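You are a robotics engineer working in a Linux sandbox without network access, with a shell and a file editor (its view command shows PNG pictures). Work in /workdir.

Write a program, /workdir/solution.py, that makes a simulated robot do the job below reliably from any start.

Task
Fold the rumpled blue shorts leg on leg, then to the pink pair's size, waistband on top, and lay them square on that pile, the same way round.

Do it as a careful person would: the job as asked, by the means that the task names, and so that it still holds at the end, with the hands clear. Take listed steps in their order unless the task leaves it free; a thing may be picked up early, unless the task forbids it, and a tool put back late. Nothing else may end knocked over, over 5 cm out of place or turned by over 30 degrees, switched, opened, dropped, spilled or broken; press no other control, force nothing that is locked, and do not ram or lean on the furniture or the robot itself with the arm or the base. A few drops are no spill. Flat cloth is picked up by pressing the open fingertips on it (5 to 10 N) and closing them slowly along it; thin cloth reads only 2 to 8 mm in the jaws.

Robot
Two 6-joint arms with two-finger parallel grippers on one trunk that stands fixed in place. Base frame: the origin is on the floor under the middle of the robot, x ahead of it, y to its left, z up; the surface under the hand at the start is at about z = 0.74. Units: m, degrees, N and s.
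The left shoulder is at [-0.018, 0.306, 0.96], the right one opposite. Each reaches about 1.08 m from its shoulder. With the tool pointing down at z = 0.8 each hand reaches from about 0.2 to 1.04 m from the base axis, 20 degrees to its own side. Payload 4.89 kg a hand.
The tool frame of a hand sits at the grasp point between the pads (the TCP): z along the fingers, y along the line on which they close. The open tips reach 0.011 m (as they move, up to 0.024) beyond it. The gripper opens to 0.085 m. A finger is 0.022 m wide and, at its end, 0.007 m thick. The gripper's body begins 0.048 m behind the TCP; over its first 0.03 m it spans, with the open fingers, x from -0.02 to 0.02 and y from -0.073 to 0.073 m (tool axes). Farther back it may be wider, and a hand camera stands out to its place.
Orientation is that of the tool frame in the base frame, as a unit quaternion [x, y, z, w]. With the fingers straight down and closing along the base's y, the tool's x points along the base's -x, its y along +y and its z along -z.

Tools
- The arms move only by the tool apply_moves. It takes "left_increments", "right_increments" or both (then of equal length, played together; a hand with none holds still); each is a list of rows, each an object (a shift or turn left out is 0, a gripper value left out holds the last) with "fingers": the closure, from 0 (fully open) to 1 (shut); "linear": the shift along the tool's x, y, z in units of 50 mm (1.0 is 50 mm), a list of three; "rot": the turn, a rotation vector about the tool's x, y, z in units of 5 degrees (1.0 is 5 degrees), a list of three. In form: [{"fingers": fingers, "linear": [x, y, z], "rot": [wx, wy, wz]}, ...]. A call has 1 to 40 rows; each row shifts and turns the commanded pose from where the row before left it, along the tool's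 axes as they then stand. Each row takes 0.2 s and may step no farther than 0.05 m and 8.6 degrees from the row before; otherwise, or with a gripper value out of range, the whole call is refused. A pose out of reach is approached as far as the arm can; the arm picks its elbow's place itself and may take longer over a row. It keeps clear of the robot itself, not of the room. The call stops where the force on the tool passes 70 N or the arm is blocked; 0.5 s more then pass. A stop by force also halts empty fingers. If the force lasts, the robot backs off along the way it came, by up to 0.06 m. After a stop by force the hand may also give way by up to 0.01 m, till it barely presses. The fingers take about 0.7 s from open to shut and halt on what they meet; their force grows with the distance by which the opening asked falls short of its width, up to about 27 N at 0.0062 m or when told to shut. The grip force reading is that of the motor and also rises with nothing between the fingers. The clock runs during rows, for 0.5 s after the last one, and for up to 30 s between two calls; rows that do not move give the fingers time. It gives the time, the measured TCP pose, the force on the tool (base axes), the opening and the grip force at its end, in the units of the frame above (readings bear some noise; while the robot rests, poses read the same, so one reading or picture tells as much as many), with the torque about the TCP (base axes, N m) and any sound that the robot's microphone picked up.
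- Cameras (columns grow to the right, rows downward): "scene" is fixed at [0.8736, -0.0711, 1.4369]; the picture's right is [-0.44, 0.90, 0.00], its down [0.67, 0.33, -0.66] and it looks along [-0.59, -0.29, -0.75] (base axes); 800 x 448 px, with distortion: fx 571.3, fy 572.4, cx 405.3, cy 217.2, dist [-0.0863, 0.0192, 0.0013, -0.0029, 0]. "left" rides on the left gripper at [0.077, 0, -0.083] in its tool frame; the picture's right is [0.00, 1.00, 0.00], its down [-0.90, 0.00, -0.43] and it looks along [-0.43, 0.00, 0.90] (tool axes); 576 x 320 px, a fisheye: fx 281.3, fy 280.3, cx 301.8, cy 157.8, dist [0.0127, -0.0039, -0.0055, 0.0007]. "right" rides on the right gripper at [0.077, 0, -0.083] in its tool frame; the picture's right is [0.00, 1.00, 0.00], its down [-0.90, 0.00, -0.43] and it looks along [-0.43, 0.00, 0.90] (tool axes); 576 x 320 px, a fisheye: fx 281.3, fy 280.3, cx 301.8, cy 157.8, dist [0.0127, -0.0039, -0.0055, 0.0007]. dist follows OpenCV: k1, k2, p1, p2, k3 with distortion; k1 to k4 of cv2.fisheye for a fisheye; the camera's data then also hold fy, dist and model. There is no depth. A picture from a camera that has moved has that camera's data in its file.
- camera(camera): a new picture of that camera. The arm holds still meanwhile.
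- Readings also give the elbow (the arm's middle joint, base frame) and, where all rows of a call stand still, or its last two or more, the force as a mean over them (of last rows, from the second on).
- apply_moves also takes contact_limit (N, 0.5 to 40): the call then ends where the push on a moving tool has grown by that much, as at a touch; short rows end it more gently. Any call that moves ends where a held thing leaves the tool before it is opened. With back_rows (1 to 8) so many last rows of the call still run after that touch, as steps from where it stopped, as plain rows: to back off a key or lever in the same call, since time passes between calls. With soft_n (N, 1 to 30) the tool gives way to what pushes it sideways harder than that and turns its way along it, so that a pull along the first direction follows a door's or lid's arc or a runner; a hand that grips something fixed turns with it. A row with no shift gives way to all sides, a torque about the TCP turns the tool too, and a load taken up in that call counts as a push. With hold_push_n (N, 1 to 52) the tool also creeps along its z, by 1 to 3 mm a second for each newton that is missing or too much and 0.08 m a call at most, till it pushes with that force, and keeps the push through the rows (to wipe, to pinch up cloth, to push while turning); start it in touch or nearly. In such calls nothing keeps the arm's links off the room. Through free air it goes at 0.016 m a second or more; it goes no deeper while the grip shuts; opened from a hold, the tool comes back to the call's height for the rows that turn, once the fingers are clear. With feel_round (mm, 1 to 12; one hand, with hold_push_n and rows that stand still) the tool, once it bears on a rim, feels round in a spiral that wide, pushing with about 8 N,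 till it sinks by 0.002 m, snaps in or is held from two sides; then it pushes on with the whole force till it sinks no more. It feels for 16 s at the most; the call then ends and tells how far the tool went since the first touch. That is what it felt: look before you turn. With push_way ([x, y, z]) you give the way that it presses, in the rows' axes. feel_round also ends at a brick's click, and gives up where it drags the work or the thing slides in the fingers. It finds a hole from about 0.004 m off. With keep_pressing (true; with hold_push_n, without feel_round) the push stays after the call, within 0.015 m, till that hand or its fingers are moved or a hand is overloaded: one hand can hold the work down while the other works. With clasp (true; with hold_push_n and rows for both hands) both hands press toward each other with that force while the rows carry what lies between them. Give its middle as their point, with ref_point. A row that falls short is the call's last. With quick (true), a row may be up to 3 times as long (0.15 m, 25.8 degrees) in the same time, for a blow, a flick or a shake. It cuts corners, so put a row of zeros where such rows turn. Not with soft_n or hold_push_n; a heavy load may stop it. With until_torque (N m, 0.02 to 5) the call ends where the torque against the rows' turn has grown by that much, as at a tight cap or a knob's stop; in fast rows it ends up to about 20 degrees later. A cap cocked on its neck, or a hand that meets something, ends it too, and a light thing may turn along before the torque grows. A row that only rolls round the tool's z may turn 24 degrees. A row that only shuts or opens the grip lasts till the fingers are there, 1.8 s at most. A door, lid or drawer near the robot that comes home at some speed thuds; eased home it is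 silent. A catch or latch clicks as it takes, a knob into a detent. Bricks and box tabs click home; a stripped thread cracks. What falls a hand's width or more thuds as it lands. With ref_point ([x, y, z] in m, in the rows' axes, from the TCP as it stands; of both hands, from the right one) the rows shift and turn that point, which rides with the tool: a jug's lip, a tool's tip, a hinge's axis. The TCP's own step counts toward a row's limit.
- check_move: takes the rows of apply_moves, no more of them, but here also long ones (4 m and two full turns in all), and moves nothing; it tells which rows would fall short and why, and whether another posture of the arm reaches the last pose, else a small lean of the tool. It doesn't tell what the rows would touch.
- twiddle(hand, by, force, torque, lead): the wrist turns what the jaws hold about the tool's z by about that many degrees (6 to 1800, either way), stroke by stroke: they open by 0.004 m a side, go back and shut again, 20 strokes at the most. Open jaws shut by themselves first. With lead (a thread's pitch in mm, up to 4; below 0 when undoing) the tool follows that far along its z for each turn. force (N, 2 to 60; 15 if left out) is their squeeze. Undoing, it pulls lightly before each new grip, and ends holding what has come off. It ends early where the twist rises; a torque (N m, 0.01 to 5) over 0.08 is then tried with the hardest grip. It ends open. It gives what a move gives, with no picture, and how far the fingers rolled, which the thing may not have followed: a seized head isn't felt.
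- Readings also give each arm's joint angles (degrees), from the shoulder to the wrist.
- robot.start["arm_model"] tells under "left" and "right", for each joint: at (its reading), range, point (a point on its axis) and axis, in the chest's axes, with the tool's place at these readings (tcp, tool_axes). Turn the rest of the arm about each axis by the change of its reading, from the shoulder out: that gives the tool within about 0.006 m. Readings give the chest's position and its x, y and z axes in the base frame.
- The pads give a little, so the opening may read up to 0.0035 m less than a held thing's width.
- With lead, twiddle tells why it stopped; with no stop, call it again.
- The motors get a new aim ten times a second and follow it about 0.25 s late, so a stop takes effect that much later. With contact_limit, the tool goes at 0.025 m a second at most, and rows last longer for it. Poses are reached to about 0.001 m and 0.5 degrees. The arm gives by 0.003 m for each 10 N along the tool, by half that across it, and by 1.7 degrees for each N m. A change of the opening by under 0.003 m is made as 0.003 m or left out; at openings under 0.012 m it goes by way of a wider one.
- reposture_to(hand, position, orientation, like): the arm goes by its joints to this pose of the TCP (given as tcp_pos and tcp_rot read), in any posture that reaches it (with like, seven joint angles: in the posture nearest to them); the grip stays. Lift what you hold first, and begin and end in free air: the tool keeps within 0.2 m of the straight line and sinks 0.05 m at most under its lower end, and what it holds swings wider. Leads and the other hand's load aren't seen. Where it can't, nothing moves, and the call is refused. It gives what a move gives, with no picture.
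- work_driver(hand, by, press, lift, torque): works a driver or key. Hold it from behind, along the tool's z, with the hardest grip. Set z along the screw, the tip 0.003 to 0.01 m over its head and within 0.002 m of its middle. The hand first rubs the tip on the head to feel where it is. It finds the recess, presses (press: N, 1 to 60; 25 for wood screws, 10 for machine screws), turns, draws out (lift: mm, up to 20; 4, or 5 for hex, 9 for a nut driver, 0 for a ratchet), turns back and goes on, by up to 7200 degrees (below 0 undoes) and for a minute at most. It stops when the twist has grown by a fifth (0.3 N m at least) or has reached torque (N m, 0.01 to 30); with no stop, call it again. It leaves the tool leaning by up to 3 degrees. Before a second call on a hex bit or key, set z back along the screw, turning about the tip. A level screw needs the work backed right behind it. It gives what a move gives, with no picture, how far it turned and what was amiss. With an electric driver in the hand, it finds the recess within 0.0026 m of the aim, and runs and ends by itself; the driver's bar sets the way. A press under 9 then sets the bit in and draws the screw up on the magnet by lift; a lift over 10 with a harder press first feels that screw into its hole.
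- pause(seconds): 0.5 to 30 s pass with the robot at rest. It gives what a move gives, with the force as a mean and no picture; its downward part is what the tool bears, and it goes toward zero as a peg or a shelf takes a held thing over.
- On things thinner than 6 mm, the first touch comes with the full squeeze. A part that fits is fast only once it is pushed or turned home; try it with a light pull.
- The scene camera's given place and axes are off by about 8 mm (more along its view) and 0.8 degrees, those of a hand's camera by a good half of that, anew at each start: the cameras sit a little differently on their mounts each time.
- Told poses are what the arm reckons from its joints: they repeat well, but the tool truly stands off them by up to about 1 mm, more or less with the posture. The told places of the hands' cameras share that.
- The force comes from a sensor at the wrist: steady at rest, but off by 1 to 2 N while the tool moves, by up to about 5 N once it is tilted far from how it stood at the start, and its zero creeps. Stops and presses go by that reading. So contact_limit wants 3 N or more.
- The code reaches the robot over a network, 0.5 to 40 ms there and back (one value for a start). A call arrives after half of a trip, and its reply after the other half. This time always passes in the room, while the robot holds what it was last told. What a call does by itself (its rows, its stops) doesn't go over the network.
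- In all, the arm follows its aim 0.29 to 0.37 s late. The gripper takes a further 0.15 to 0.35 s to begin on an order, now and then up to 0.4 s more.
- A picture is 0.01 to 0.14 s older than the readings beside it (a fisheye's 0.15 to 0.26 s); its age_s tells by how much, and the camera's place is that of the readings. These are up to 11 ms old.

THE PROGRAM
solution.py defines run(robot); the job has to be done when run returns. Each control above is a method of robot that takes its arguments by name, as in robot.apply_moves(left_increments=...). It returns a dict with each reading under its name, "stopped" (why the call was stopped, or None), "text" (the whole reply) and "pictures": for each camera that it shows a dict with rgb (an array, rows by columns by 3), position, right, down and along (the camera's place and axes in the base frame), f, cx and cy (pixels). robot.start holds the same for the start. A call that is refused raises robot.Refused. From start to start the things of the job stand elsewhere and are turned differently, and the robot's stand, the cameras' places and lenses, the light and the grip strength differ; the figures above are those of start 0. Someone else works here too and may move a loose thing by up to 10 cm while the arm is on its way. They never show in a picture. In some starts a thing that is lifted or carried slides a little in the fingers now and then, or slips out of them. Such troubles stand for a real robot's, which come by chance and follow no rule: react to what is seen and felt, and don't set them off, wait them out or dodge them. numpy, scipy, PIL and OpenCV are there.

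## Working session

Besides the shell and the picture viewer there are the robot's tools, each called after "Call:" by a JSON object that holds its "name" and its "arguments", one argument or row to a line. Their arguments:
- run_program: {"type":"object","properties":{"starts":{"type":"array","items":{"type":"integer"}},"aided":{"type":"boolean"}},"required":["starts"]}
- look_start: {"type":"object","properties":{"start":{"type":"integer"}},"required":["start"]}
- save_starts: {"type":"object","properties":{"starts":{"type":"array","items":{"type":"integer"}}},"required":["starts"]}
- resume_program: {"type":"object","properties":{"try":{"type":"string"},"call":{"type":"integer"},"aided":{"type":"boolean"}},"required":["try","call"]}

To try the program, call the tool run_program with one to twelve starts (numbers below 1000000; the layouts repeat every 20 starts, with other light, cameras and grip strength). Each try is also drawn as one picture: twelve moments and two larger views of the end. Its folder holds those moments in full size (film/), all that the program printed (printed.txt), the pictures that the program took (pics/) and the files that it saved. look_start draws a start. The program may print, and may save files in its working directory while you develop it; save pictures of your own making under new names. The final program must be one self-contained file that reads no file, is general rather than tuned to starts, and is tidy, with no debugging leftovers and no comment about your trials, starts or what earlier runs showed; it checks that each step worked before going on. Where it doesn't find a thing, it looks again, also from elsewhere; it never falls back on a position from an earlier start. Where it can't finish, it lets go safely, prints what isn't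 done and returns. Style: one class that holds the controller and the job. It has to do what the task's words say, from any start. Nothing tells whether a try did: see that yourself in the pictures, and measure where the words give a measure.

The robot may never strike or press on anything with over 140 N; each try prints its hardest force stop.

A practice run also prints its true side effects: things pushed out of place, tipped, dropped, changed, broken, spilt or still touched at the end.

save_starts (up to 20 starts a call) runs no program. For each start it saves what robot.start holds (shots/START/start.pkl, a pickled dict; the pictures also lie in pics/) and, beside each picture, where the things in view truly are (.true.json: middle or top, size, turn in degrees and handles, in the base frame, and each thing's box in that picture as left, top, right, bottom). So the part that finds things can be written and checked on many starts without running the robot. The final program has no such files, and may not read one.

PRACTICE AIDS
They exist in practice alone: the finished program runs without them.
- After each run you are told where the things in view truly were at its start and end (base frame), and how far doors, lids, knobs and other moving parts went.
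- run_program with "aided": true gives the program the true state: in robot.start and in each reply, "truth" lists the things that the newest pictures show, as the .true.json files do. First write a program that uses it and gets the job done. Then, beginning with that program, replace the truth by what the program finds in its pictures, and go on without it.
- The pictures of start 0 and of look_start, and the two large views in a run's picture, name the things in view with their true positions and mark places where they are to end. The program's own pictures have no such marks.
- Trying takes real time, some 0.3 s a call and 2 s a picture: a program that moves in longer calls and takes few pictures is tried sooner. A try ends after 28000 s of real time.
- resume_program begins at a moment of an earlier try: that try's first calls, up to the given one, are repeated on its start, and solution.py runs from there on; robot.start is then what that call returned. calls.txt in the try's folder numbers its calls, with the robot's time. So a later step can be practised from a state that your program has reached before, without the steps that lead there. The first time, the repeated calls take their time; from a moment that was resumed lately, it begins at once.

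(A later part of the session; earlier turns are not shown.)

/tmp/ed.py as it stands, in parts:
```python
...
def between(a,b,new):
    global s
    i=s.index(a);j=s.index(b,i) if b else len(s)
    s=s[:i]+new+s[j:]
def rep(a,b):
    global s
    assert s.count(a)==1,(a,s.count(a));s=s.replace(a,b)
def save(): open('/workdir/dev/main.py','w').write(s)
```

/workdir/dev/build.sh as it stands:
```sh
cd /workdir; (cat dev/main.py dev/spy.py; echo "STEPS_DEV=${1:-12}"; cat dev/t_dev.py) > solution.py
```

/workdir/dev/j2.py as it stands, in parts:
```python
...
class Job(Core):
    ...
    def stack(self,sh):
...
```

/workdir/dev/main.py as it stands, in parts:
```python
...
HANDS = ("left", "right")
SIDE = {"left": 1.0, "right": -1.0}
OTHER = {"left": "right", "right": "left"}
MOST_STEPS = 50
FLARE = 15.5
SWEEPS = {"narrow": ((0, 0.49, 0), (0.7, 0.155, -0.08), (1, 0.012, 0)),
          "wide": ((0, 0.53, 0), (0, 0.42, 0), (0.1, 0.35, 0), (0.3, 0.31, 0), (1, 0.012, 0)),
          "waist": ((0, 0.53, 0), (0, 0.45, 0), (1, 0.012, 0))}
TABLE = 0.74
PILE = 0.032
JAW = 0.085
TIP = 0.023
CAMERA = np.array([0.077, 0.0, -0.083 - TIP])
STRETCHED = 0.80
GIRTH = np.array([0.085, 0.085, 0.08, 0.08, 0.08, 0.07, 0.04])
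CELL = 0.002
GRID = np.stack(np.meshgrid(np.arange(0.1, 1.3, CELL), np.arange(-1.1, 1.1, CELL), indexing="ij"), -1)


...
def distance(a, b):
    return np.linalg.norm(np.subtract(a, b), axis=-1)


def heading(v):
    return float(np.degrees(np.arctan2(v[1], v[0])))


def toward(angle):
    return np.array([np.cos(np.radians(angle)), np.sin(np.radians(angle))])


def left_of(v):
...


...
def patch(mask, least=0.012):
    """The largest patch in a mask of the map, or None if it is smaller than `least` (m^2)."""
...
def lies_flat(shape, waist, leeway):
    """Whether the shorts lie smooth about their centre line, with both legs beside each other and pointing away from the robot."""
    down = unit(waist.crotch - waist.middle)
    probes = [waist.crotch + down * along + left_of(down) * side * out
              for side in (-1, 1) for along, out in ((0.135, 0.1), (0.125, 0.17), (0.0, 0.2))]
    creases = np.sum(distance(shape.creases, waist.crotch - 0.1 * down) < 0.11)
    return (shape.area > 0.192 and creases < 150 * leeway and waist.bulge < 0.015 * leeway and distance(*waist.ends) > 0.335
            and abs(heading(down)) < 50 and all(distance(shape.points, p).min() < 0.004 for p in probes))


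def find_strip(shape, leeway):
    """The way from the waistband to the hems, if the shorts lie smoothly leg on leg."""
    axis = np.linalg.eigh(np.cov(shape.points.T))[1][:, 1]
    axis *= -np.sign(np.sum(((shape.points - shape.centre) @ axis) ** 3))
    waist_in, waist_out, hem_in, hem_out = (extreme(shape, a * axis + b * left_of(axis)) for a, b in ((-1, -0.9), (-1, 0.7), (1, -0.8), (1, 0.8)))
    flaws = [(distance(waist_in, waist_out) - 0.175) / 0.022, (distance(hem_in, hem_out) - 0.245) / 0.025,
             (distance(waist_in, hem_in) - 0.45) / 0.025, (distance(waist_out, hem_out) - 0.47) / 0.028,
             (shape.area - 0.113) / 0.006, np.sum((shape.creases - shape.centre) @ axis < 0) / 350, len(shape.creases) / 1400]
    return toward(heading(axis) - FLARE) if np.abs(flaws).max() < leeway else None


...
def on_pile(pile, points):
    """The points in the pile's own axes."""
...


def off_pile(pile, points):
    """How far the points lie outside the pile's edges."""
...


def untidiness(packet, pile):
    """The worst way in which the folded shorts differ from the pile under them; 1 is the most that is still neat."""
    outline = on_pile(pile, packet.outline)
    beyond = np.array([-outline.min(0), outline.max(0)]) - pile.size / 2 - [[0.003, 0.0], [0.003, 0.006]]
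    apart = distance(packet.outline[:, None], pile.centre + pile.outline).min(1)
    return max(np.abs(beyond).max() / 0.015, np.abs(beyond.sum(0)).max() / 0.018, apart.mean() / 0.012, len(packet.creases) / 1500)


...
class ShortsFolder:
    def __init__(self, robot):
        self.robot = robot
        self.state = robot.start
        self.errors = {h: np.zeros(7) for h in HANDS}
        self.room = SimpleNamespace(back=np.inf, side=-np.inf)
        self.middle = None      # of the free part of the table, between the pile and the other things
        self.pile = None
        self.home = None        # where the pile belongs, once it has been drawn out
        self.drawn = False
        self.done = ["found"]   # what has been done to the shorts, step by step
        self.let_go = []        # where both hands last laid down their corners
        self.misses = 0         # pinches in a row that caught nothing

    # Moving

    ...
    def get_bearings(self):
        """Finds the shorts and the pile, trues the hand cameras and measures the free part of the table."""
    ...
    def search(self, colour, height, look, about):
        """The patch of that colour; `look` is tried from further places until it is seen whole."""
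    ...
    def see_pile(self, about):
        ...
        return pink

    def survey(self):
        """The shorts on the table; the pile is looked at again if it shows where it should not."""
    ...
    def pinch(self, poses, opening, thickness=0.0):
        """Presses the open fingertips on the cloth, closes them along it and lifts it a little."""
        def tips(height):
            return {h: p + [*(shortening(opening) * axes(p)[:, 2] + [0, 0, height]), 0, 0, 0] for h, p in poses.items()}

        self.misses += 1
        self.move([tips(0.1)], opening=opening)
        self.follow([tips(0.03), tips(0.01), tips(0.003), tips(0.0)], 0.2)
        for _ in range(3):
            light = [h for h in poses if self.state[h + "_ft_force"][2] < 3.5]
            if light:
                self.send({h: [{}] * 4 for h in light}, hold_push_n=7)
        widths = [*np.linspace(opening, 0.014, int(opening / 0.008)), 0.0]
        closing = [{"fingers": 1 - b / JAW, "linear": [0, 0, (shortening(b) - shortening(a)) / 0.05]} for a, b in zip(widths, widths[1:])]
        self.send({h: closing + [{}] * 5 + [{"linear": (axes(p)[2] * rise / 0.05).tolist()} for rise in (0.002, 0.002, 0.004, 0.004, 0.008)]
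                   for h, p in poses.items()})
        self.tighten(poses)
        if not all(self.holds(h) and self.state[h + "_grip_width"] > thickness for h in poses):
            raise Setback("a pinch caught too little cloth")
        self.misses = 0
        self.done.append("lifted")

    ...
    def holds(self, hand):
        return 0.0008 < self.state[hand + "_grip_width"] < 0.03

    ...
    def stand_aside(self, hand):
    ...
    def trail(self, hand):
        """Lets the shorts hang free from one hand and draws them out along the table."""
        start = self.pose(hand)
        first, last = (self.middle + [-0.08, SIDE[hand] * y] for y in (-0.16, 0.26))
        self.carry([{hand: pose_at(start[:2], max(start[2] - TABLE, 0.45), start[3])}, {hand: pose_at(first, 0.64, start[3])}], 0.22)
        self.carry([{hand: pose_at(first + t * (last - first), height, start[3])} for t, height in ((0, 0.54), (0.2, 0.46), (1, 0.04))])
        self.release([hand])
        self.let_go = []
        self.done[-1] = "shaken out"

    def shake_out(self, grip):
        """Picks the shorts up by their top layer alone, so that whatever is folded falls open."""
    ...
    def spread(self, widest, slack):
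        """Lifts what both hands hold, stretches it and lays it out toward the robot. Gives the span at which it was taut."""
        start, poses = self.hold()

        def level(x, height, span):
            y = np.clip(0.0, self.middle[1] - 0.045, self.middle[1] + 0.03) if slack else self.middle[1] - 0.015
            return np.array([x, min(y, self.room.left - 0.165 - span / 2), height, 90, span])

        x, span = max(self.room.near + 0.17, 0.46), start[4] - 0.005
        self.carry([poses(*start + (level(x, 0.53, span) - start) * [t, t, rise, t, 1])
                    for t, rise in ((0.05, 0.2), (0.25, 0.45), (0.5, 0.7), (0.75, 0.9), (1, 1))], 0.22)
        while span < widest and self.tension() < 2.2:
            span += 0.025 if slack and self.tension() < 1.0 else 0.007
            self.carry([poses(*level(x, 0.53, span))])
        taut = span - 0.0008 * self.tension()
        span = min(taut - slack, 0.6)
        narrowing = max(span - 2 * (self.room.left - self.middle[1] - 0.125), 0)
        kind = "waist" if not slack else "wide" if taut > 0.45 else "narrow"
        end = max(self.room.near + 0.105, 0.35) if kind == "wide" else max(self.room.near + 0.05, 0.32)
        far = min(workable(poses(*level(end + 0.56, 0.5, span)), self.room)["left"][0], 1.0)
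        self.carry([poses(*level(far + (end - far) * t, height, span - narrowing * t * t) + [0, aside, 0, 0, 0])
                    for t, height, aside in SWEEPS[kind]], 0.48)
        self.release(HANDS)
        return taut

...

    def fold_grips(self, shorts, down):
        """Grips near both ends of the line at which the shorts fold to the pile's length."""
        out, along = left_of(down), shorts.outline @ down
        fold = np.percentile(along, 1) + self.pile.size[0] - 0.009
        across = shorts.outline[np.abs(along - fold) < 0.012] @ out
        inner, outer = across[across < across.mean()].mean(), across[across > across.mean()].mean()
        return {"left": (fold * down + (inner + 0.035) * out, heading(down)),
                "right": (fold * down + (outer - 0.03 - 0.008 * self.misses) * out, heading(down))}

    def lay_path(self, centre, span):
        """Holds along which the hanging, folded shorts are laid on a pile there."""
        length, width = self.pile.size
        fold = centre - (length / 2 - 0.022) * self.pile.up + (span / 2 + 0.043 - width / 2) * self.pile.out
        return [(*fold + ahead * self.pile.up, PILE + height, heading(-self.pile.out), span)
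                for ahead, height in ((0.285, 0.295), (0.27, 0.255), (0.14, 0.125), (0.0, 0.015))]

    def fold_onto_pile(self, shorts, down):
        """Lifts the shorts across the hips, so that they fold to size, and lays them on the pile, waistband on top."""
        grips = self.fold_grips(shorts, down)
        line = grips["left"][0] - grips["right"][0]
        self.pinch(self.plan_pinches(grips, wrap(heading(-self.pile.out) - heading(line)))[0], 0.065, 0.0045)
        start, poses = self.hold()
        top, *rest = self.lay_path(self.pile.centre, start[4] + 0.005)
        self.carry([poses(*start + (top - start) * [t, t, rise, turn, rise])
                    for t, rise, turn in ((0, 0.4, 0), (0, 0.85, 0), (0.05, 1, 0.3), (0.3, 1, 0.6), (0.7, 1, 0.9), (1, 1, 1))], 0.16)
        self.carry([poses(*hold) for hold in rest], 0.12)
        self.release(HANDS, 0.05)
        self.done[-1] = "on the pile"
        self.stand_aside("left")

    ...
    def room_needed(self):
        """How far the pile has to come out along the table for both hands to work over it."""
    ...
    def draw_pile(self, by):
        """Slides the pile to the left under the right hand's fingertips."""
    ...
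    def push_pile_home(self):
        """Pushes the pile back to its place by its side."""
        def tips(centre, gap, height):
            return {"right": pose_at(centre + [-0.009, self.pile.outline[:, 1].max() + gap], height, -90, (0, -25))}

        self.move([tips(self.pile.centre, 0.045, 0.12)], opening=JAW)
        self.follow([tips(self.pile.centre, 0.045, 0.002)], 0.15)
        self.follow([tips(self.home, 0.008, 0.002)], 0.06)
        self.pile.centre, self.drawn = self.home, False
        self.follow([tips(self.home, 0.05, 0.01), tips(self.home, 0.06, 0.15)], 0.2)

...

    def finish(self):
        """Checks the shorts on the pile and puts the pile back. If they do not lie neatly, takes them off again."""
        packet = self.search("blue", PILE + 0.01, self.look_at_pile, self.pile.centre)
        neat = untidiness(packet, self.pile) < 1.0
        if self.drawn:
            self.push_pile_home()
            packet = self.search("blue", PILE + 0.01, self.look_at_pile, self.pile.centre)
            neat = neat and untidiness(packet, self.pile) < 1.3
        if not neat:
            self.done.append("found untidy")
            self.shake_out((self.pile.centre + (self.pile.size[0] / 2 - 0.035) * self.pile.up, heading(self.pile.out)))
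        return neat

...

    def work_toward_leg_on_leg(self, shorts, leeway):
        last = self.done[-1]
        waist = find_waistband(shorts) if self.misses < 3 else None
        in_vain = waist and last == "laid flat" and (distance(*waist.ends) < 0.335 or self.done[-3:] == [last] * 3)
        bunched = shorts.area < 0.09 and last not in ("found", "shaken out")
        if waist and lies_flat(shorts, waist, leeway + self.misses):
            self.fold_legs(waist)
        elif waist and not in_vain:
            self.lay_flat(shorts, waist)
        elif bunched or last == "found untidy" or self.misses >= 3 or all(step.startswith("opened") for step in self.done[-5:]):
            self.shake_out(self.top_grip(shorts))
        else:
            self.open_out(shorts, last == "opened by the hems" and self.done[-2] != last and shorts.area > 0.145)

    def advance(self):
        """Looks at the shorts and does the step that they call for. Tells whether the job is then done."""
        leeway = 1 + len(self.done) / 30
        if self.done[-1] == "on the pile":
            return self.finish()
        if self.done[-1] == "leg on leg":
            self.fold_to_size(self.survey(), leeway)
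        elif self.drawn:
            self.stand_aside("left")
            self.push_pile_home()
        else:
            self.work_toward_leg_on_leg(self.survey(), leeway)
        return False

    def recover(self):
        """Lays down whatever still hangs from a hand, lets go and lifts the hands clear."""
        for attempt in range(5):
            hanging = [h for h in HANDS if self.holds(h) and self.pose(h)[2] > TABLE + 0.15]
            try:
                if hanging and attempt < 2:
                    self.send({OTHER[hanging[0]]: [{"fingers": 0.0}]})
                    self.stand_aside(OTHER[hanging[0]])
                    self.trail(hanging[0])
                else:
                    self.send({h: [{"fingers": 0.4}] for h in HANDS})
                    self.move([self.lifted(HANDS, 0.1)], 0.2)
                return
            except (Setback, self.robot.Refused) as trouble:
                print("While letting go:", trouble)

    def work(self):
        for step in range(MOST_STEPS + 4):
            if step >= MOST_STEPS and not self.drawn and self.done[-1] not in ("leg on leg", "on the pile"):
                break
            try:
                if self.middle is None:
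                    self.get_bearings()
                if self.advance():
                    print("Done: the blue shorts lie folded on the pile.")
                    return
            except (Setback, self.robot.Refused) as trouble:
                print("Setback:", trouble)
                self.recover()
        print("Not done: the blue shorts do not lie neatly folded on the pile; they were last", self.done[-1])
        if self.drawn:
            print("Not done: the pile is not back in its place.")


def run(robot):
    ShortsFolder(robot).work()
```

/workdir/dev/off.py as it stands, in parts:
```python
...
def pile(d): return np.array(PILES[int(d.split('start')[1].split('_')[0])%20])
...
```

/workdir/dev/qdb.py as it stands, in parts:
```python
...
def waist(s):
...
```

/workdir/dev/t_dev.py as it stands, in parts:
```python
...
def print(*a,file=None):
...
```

```bash
cd /workdir && cat dev/ed.py && python3 - <<'E'
exec(open('/workdir/dev/ed.py').read())
rep('''MOST_STEPS = 50
FLARE = 15.5
SWEEPS = {"narrow": ((0, 0.49, 0), (0.7, 0.155, -0.08), (1, 0.012, 0)),
          "wide": ((0, 0.53, 0), (0, 0.42, 0), (0.1, 0.35, 0), (0.3, 0.31, 0), (1, 0.012, 0)),
          "waist": ((0, 0.53, 0), (0, 0.45, 0), (1, 0.012, 0))}
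TABLE = 0.74
PILE = 0.032
JAW = 0.085
TIP = 0.023
CAMERA = np.array([0.077, 0.0, -0.083 - TIP])
STRETCHED = 0.80
GIRTH = np.array([0.085, 0.085, 0.08, 0.08, 0.08, 0.07, 0.04])
CELL = 0.002
GRID = np.stack(np.meshgrid(np.arange(0.1, 1.3, CELL), np.arange(-1.1, 1.1, CELL), indexing="ij"), -1)
''','''TABLE = 0.74        # height of the table
PILE = 0.032        # height of the pile on it
JAW = 0.085         # widest opening
TIP = 0.023         # from the TCP to the shut fingertips
STRETCHED = 0.80    # from shoulder to wrist, arm nearly straight
CAMERA = np.array([0.077, 0.0, -0.083 - TIP])                   # from the fingertips, in tool axes
GIRTH = np.array([0.085, 0.085, 0.08, 0.08, 0.08, 0.07, 0.04])  # room around each point of an arm's skeleton
CELL = 0.002        # of the map on which pictures are merged
GRID = np.stack(np.meshgrid(np.arange(0.1, 1.3, CELL), np.arange(-1.1, 1.1, CELL), indexing="ij"), -1)
LAST_REDO = 48      # the last step at which an untidy fold is undone
MOST_STEPS = 64
MOST_SETBACKS = 8   # in a row

# How hanging shorts are laid out, by the kind of hold: (share of the way, height, offset to the left).
SWEEPS = {"narrow": ((0, 0.49, 0), (0.7, 0.155, -0.08), (1, 0.012, 0)),
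          "wide": ((0, 0.53, 0), (0, 0.42, 0), (0.1, 0.35, 0), (0.3, 0.31, 0), (1, 0.012, 0)),
          "waist": ((0, 0.53, 0), (0, 0.45, 0), (1, 0.012, 0))}
''')
rep('''    creases = np.sum(distance(shape.creases, waist.crotch - 0.1 * down) < 0.11)
    return (shape.area > 0.192 and creases < 150 * leeway and waist.bulge < 0.015 * leeway and distance(*waist.ends) > 0.335
            and abs(heading(down)) < 50 and all(distance(shape.points, p).min() < 0.004 for p in probes))
''','''    flaws = [(0.22 - shape.area) / 0.012, waist.bulge / 0.015, len(shape.creases) / 650,
             np.sum(distance(shape.creases, waist.crotch - 0.1 * down) < 0.11) / 150]
    return (max(flaws) < leeway and distance(*waist.ends) > 0.335 and abs(heading(down)) < 50
            and all(distance(shape.points, p).min() < 0.004 for p in probes))
''')
rep('''"""Whether the shorts lie smooth about their centre line, with both legs beside each other and pointing away from the robot."""''','''"""Whether the shorts lie smooth, with both legs side by side and pointing away from the robot."""''')
rep('''    flaws = [(distance(waist_in, waist_out) - 0.175) / 0.022, (distance(hem_in, hem_out) - 0.245) / 0.025,
             (distance(waist_in, hem_in) - 0.45) / 0.025, (distance(waist_out, hem_out) - 0.47) / 0.028,
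             (shape.area - 0.113) / 0.006, np.sum((shape.creases - shape.centre) @ axis < 0) / 350, len(shape.creases) / 1400]
    return toward(heading(axis) - FLARE) if np.abs(flaws).max() < leeway else None
''','''    flaws = [(distance(waist_in, waist_out) - 0.17) / 0.022, (distance(hem_in, hem_out) - 0.26) / 0.03,
             (distance(waist_in, hem_in) - 0.455) / 0.02, (distance(waist_out, hem_out) - 0.472) / 0.022,
             (shape.area - 0.114) / 0.006, np.sum((shape.creases - shape.centre) @ axis < 0) / 320, len(shape.creases) / 1300]
    return axis if np.abs(flaws).max() < leeway else None
''')
rep('''    """The way from the waistband to the hems, if the shorts lie smoothly leg on leg."""''','''    """The shorts' long axis, from the waistband to the hems, if they lie smoothly leg on leg."""''')
rep('''- [[0.003, 0.0], [0.003, 0.006]]
    apart = distance(packet.outline[:, None], pile.centre + pile.outline).min(1)
    return max(np.abs(beyond).max() / 0.015, np.abs(beyond.sum(0)).max() / 0.018, apart.mean() / 0.012, len(packet.creases) / 1500)
''','''- [[0.003, 0.0], [0.003, 0.007]]
    apart = distance(packet.outline[:, None], pile.centre + pile.outline).min(1)
    grey = np.log(packet.view.rgb.sum(2) + 15)
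    ripples = cv2.GaussianBlur(grey, (0, 0), 2.5) - cv2.GaussianBlur(grey, (0, 0), 8)
    seat = np.abs(on_pile(pile, GRID) + pile.size / 2 - 0.11).max(-1) < 0.07
    pink = patch(packet.view.pink, 0.002)
    return max(np.abs(beyond).max() / 0.015, np.abs(beyond.sum(0)).max() / 0.018, apart.mean() / 0.012, ripples[seat].std() / 0.032,
               len(packet.creases) / 2200, off_pile(pile, pink.outline).max() / 0.018 if pink else 0.0)
''')
rep('''        self.misses = 0         # pinches in a row that caught nothing
''','''        self.misses = 0         # pinches in a row that caught nothing
        self.steps = 0
''')
rep('''self.state[h + "_ft_force"][2] < 3.5]''','''self.state[h + "_ft_force"][2] < 5.0]''')
rep('''return 0.0008 < self.state''','''return 0.0002 < self.state''')
rep('''        first, last = (self.middle + [-0.08, SIDE[hand] * y] for y in (-0.16, 0.26))
''','''        ends = {"left": self.room.left - 0.09, "right": self.pile.centre[1] + self.pile.size[1] / 2 + 0.09}
        first, last = (np.array([self.middle[0] - 0.08, y]) for y in (ends[OTHER[hand]] + 0.1 * SIDE[hand], ends[hand]))
''')
rep('''        end = max(self.room.near + 0.105, 0.35) if kind == "wide" else max(self.room.near + 0.05, 0.32)
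''','''        end = max(self.room.near + 0.05, np.clip(self.room.near + 0.105, 0.35, 0.52) if kind == "wide" else 0.32)
''')
between('''    def fold_grips(self, shorts, down):''','''    def lay_path(''','''    def fold_grips(self, shorts, axis):
        """Grips near both ends of the line at which the shorts fold to the pile's length and width."""
        length, width = self.pile.size
        folds = []
        for flare in np.arange(11.5, 15.1, 0.5):
            down = toward(heading(axis) - flare)
            along, across = shorts.outline @ down, shorts.outline @ left_of(down)
            fold = np.percentile(along, 1) + length - 0.008
            ends = across[np.abs(along - fold) < 0.012]
            inner, outer = ends[ends < ends.mean()].mean(), ends[ends > ends.mean()].mean()
            grips = {h: (fold * down + at * left_of(down), heading(down)) for h, at in zip(HANDS, (inner + 0.035, outer - 0.03))}
            folds.append((abs(across.max() - inner + 0.01 - width), grips))
        return min(folds, key=lambda fold: fold[0])[1]

''')
rep('''    def fold_onto_pile(self, shorts, down):''','''    def fold_onto_pile(self, shorts, axis):''')
rep('''self.fold_grips(shorts, down)''','''self.fold_grips(shorts, axis)''')
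rep('''tips(self.home, 0.008, 0.002)''','''tips(self.home, 0.005, 0.002)''')
between('''    def finish(self):''','''    def work_toward_leg_on_leg(''','''    def lies_neatly(self, limit):
        return untidiness(self.search("blue", PILE + 0.01, self.look_at_pile, self.pile.centre), self.pile) < limit

    def finish(self):
        """Checks the shorts on the pile and puts the pile back. If they do not lie neatly, takes them off again."""
        limit = min(0.7 + self.steps / 100, 1.0)
        neat = self.lies_neatly(limit)
        if self.drawn:
            self.push_pile_home()
            neat = neat and self.lies_neatly(limit + 0.25)
        if neat or self.steps > LAST_REDO:
            self.done.append("neat" if neat else "left untidy on the pile")
        else:
            self.done.append("found untidy")
            self.shake_out((self.pile.centre + (self.pile.size[0] / 2 - 0.035) * self.pile.up, heading(self.pile.out)))

    def fold_to_size(self, shorts, leeway):
        """Brings the pile within reach, or, once it is, folds the shorts onto it."""
        axis = find_strip(shorts, min(leeway, 1.4) + 0.2 * self.drawn)
        if axis is None or self.misses >= 3:
            self.done.append("found untidy")
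            self.misses = 0
            return
        if not self.drawn:
            self.see_pile(self.pile.centre)
            shift = self.room_needed()
            if shift:
                self.draw_pile(shift)
                return
        self.fold_onto_pile(shorts, axis)

''')
between('''    def advance(self):''','''    def recover(''','''    def advance(self):
        """Looks at the shorts and does the step that they call for."""
        leeway = min(1 + self.steps / 40, 2.0)
        if self.middle is None:
            self.get_bearings()
        elif self.done[-1] == "on the pile":
            self.finish()
        elif self.done[-1] == "leg on leg":
            self.fold_to_size(self.survey(), leeway)
        elif self.drawn:
            self.stand_aside("left")
            self.push_pile_home()
        else:
            self.work_toward_leg_on_leg(self.survey(), leeway)

''')
between('''    def work(self):''','''def run(robot)''','''    def work(self):
        setbacks = 0
        while (self.done[-1] not in ("neat", "left untidy on the pile")
               and self.steps < MOST_STEPS + 3 * self.drawn and setbacks < MOST_SETBACKS):
            self.steps += 1
            try:
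                self.advance()
                setbacks = 0
            except (Setback, self.robot.Refused) as trouble:
                print("Setback:", trouble)
                setbacks += 1
                self.recover()
        if self.done[-1] == "neat":
            print("Done: the blue shorts lie neatly folded on the pile.")
        else:
            print("Not done: the blue shorts do not lie neatly folded on the pile; they were last", self.done[-1])
        if self.drawn:
            print("Not done: the pile is not back in its place.")


''')
save()
E
sed -n '/def fold_grips/,/def lay_path/p;/def work(self)/,$p' dev/main.py | head -60; sh dev/build.sh 16 && timeout 550 python3 dev/fake.py 6 2>&1 | tail -5
```

```text
s=open('/workdir/dev/main.py').read()
def between(a,b,new):
    global s
    i=s.index(a);j=s.index(b,i) if b else len(s)
    s=s[:i]+new+s[j:]
def rep(a,b):
    global s
    assert s.count(a)==1,(a,s.count(a));s=s.replace(a,b)
def save(): open('/workdir/dev/main.py','w').write(s)
    def fold_grips(self, shorts, axis):
        """Grips near both ends of the line at which the shorts fold to the pile's length and width."""
        length, width = self.pile.size
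        folds = []
        for flare in np.arange(11.5, 15.1, 0.5):
            down = toward(heading(axis) - flare)
            along, across = shorts.outline @ down, shorts.outline @ left_of(down)
            fold = np.percentile(along, 1) + length - 0.008
            ends = across[np.abs(along - fold) < 0.012]
            inner, outer = ends[ends < ends.mean()].mean(), ends[ends > ends.mean()].mean()
            grips = {h: (fold * down + at * left_of(down), heading(down)) for h, at in zip(HANDS, (inner + 0.035, outer - 0.03))}
            folds.append((abs(across.max() - inner + 0.01 - width), grips))
        return min(folds, key=lambda fold: fold[0])[1]

    def lay_path(self, centre, span):
    def work(self):
        setbacks = 0
        while (self.done[-1] not in ("neat", "left untidy on the pile")
               and self.steps < MOST_STEPS + 3 * self.drawn and setbacks < MOST_SETBACKS):
            self.steps += 1
            try:
                self.advance()
                setbacks = 0
            except (Setback, self.robot.Refused) as trouble:
                print("Setback:", trouble)
                setbacks += 1
                self.recover()
        if self.done[-1] == "neat":
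            print("Done: the blue shorts lie neatly folded on the pile.")
        else:
            print("Not done: the blue shorts do not lie neatly folded on the pile; they were last", self.done[-1])
        if self.drawn:
            print("Not done: the pile is not back in its place.")


def run(robot):
    ShortsFolder(robot).work()
   # seen pile [ 0.422 -0.361] [0.272 0.302] -0.0
   # PACKET 0.61 near,left,far,right [-2. -2. -2. -2.] size [0.268 0.298] apart 0.0013 creases 0 t 120.00000000000001
   # PRINT Done: the blue shorts lie neatly folded on the pile.
   # DONE ['found', 'opened by the hems', 'laid flat', 'leg on leg', 'on the pile', 'neat'] t 120.00000000000001
```

```bash
cd /workdir && python3 - <<'E'
exec(open('/workdir/dev/ed.py').read())
between('''    def lies_neatly(self, limit):''','''    def fold_to_size(''','''    def see_packet(self):
        return self.search("blue", PILE + 0.01, self.look_at_pile, self.pile.centre)

    def finish(self):
        """Checks the shorts on the pile and puts the pile back. If they do not lie neatly, takes them off again."""
        limit = min(0.7 + self.steps / 100, 1.0)
        packet = self.see_packet()
        neat = untidiness(packet, self.pile) < limit
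        if self.drawn:
            self.push_pile_home()
            packet = self.see_packet()
            neat = neat and untidiness(packet, self.pile) < limit + 0.25
        if neat or self.steps > LAST_REDO:
            self.done.append("neat" if neat else "left untidy on the pile")
            return
        self.done.append("found untidy")
        waistband = self.pile.centre + (self.pile.size[0] / 2 - 0.035) * self.pile.up
        if distance(packet.points, waistband).min() < 0.01:
            self.shake_out((waistband, heading(self.pile.out)))

''')
save()
E
sh dev/build.sh 22 && timeout 550 python3 dev/fake.py 6 2>&1 | tail -3
```

```text
   # PRINT Done: the blue shorts lie neatly folded on the pile.
   # DONE ['found', 'opened by the hems', 'laid flat', 'leg on leg', 'on the pile', 'neat'] t 120.00000000000001
```

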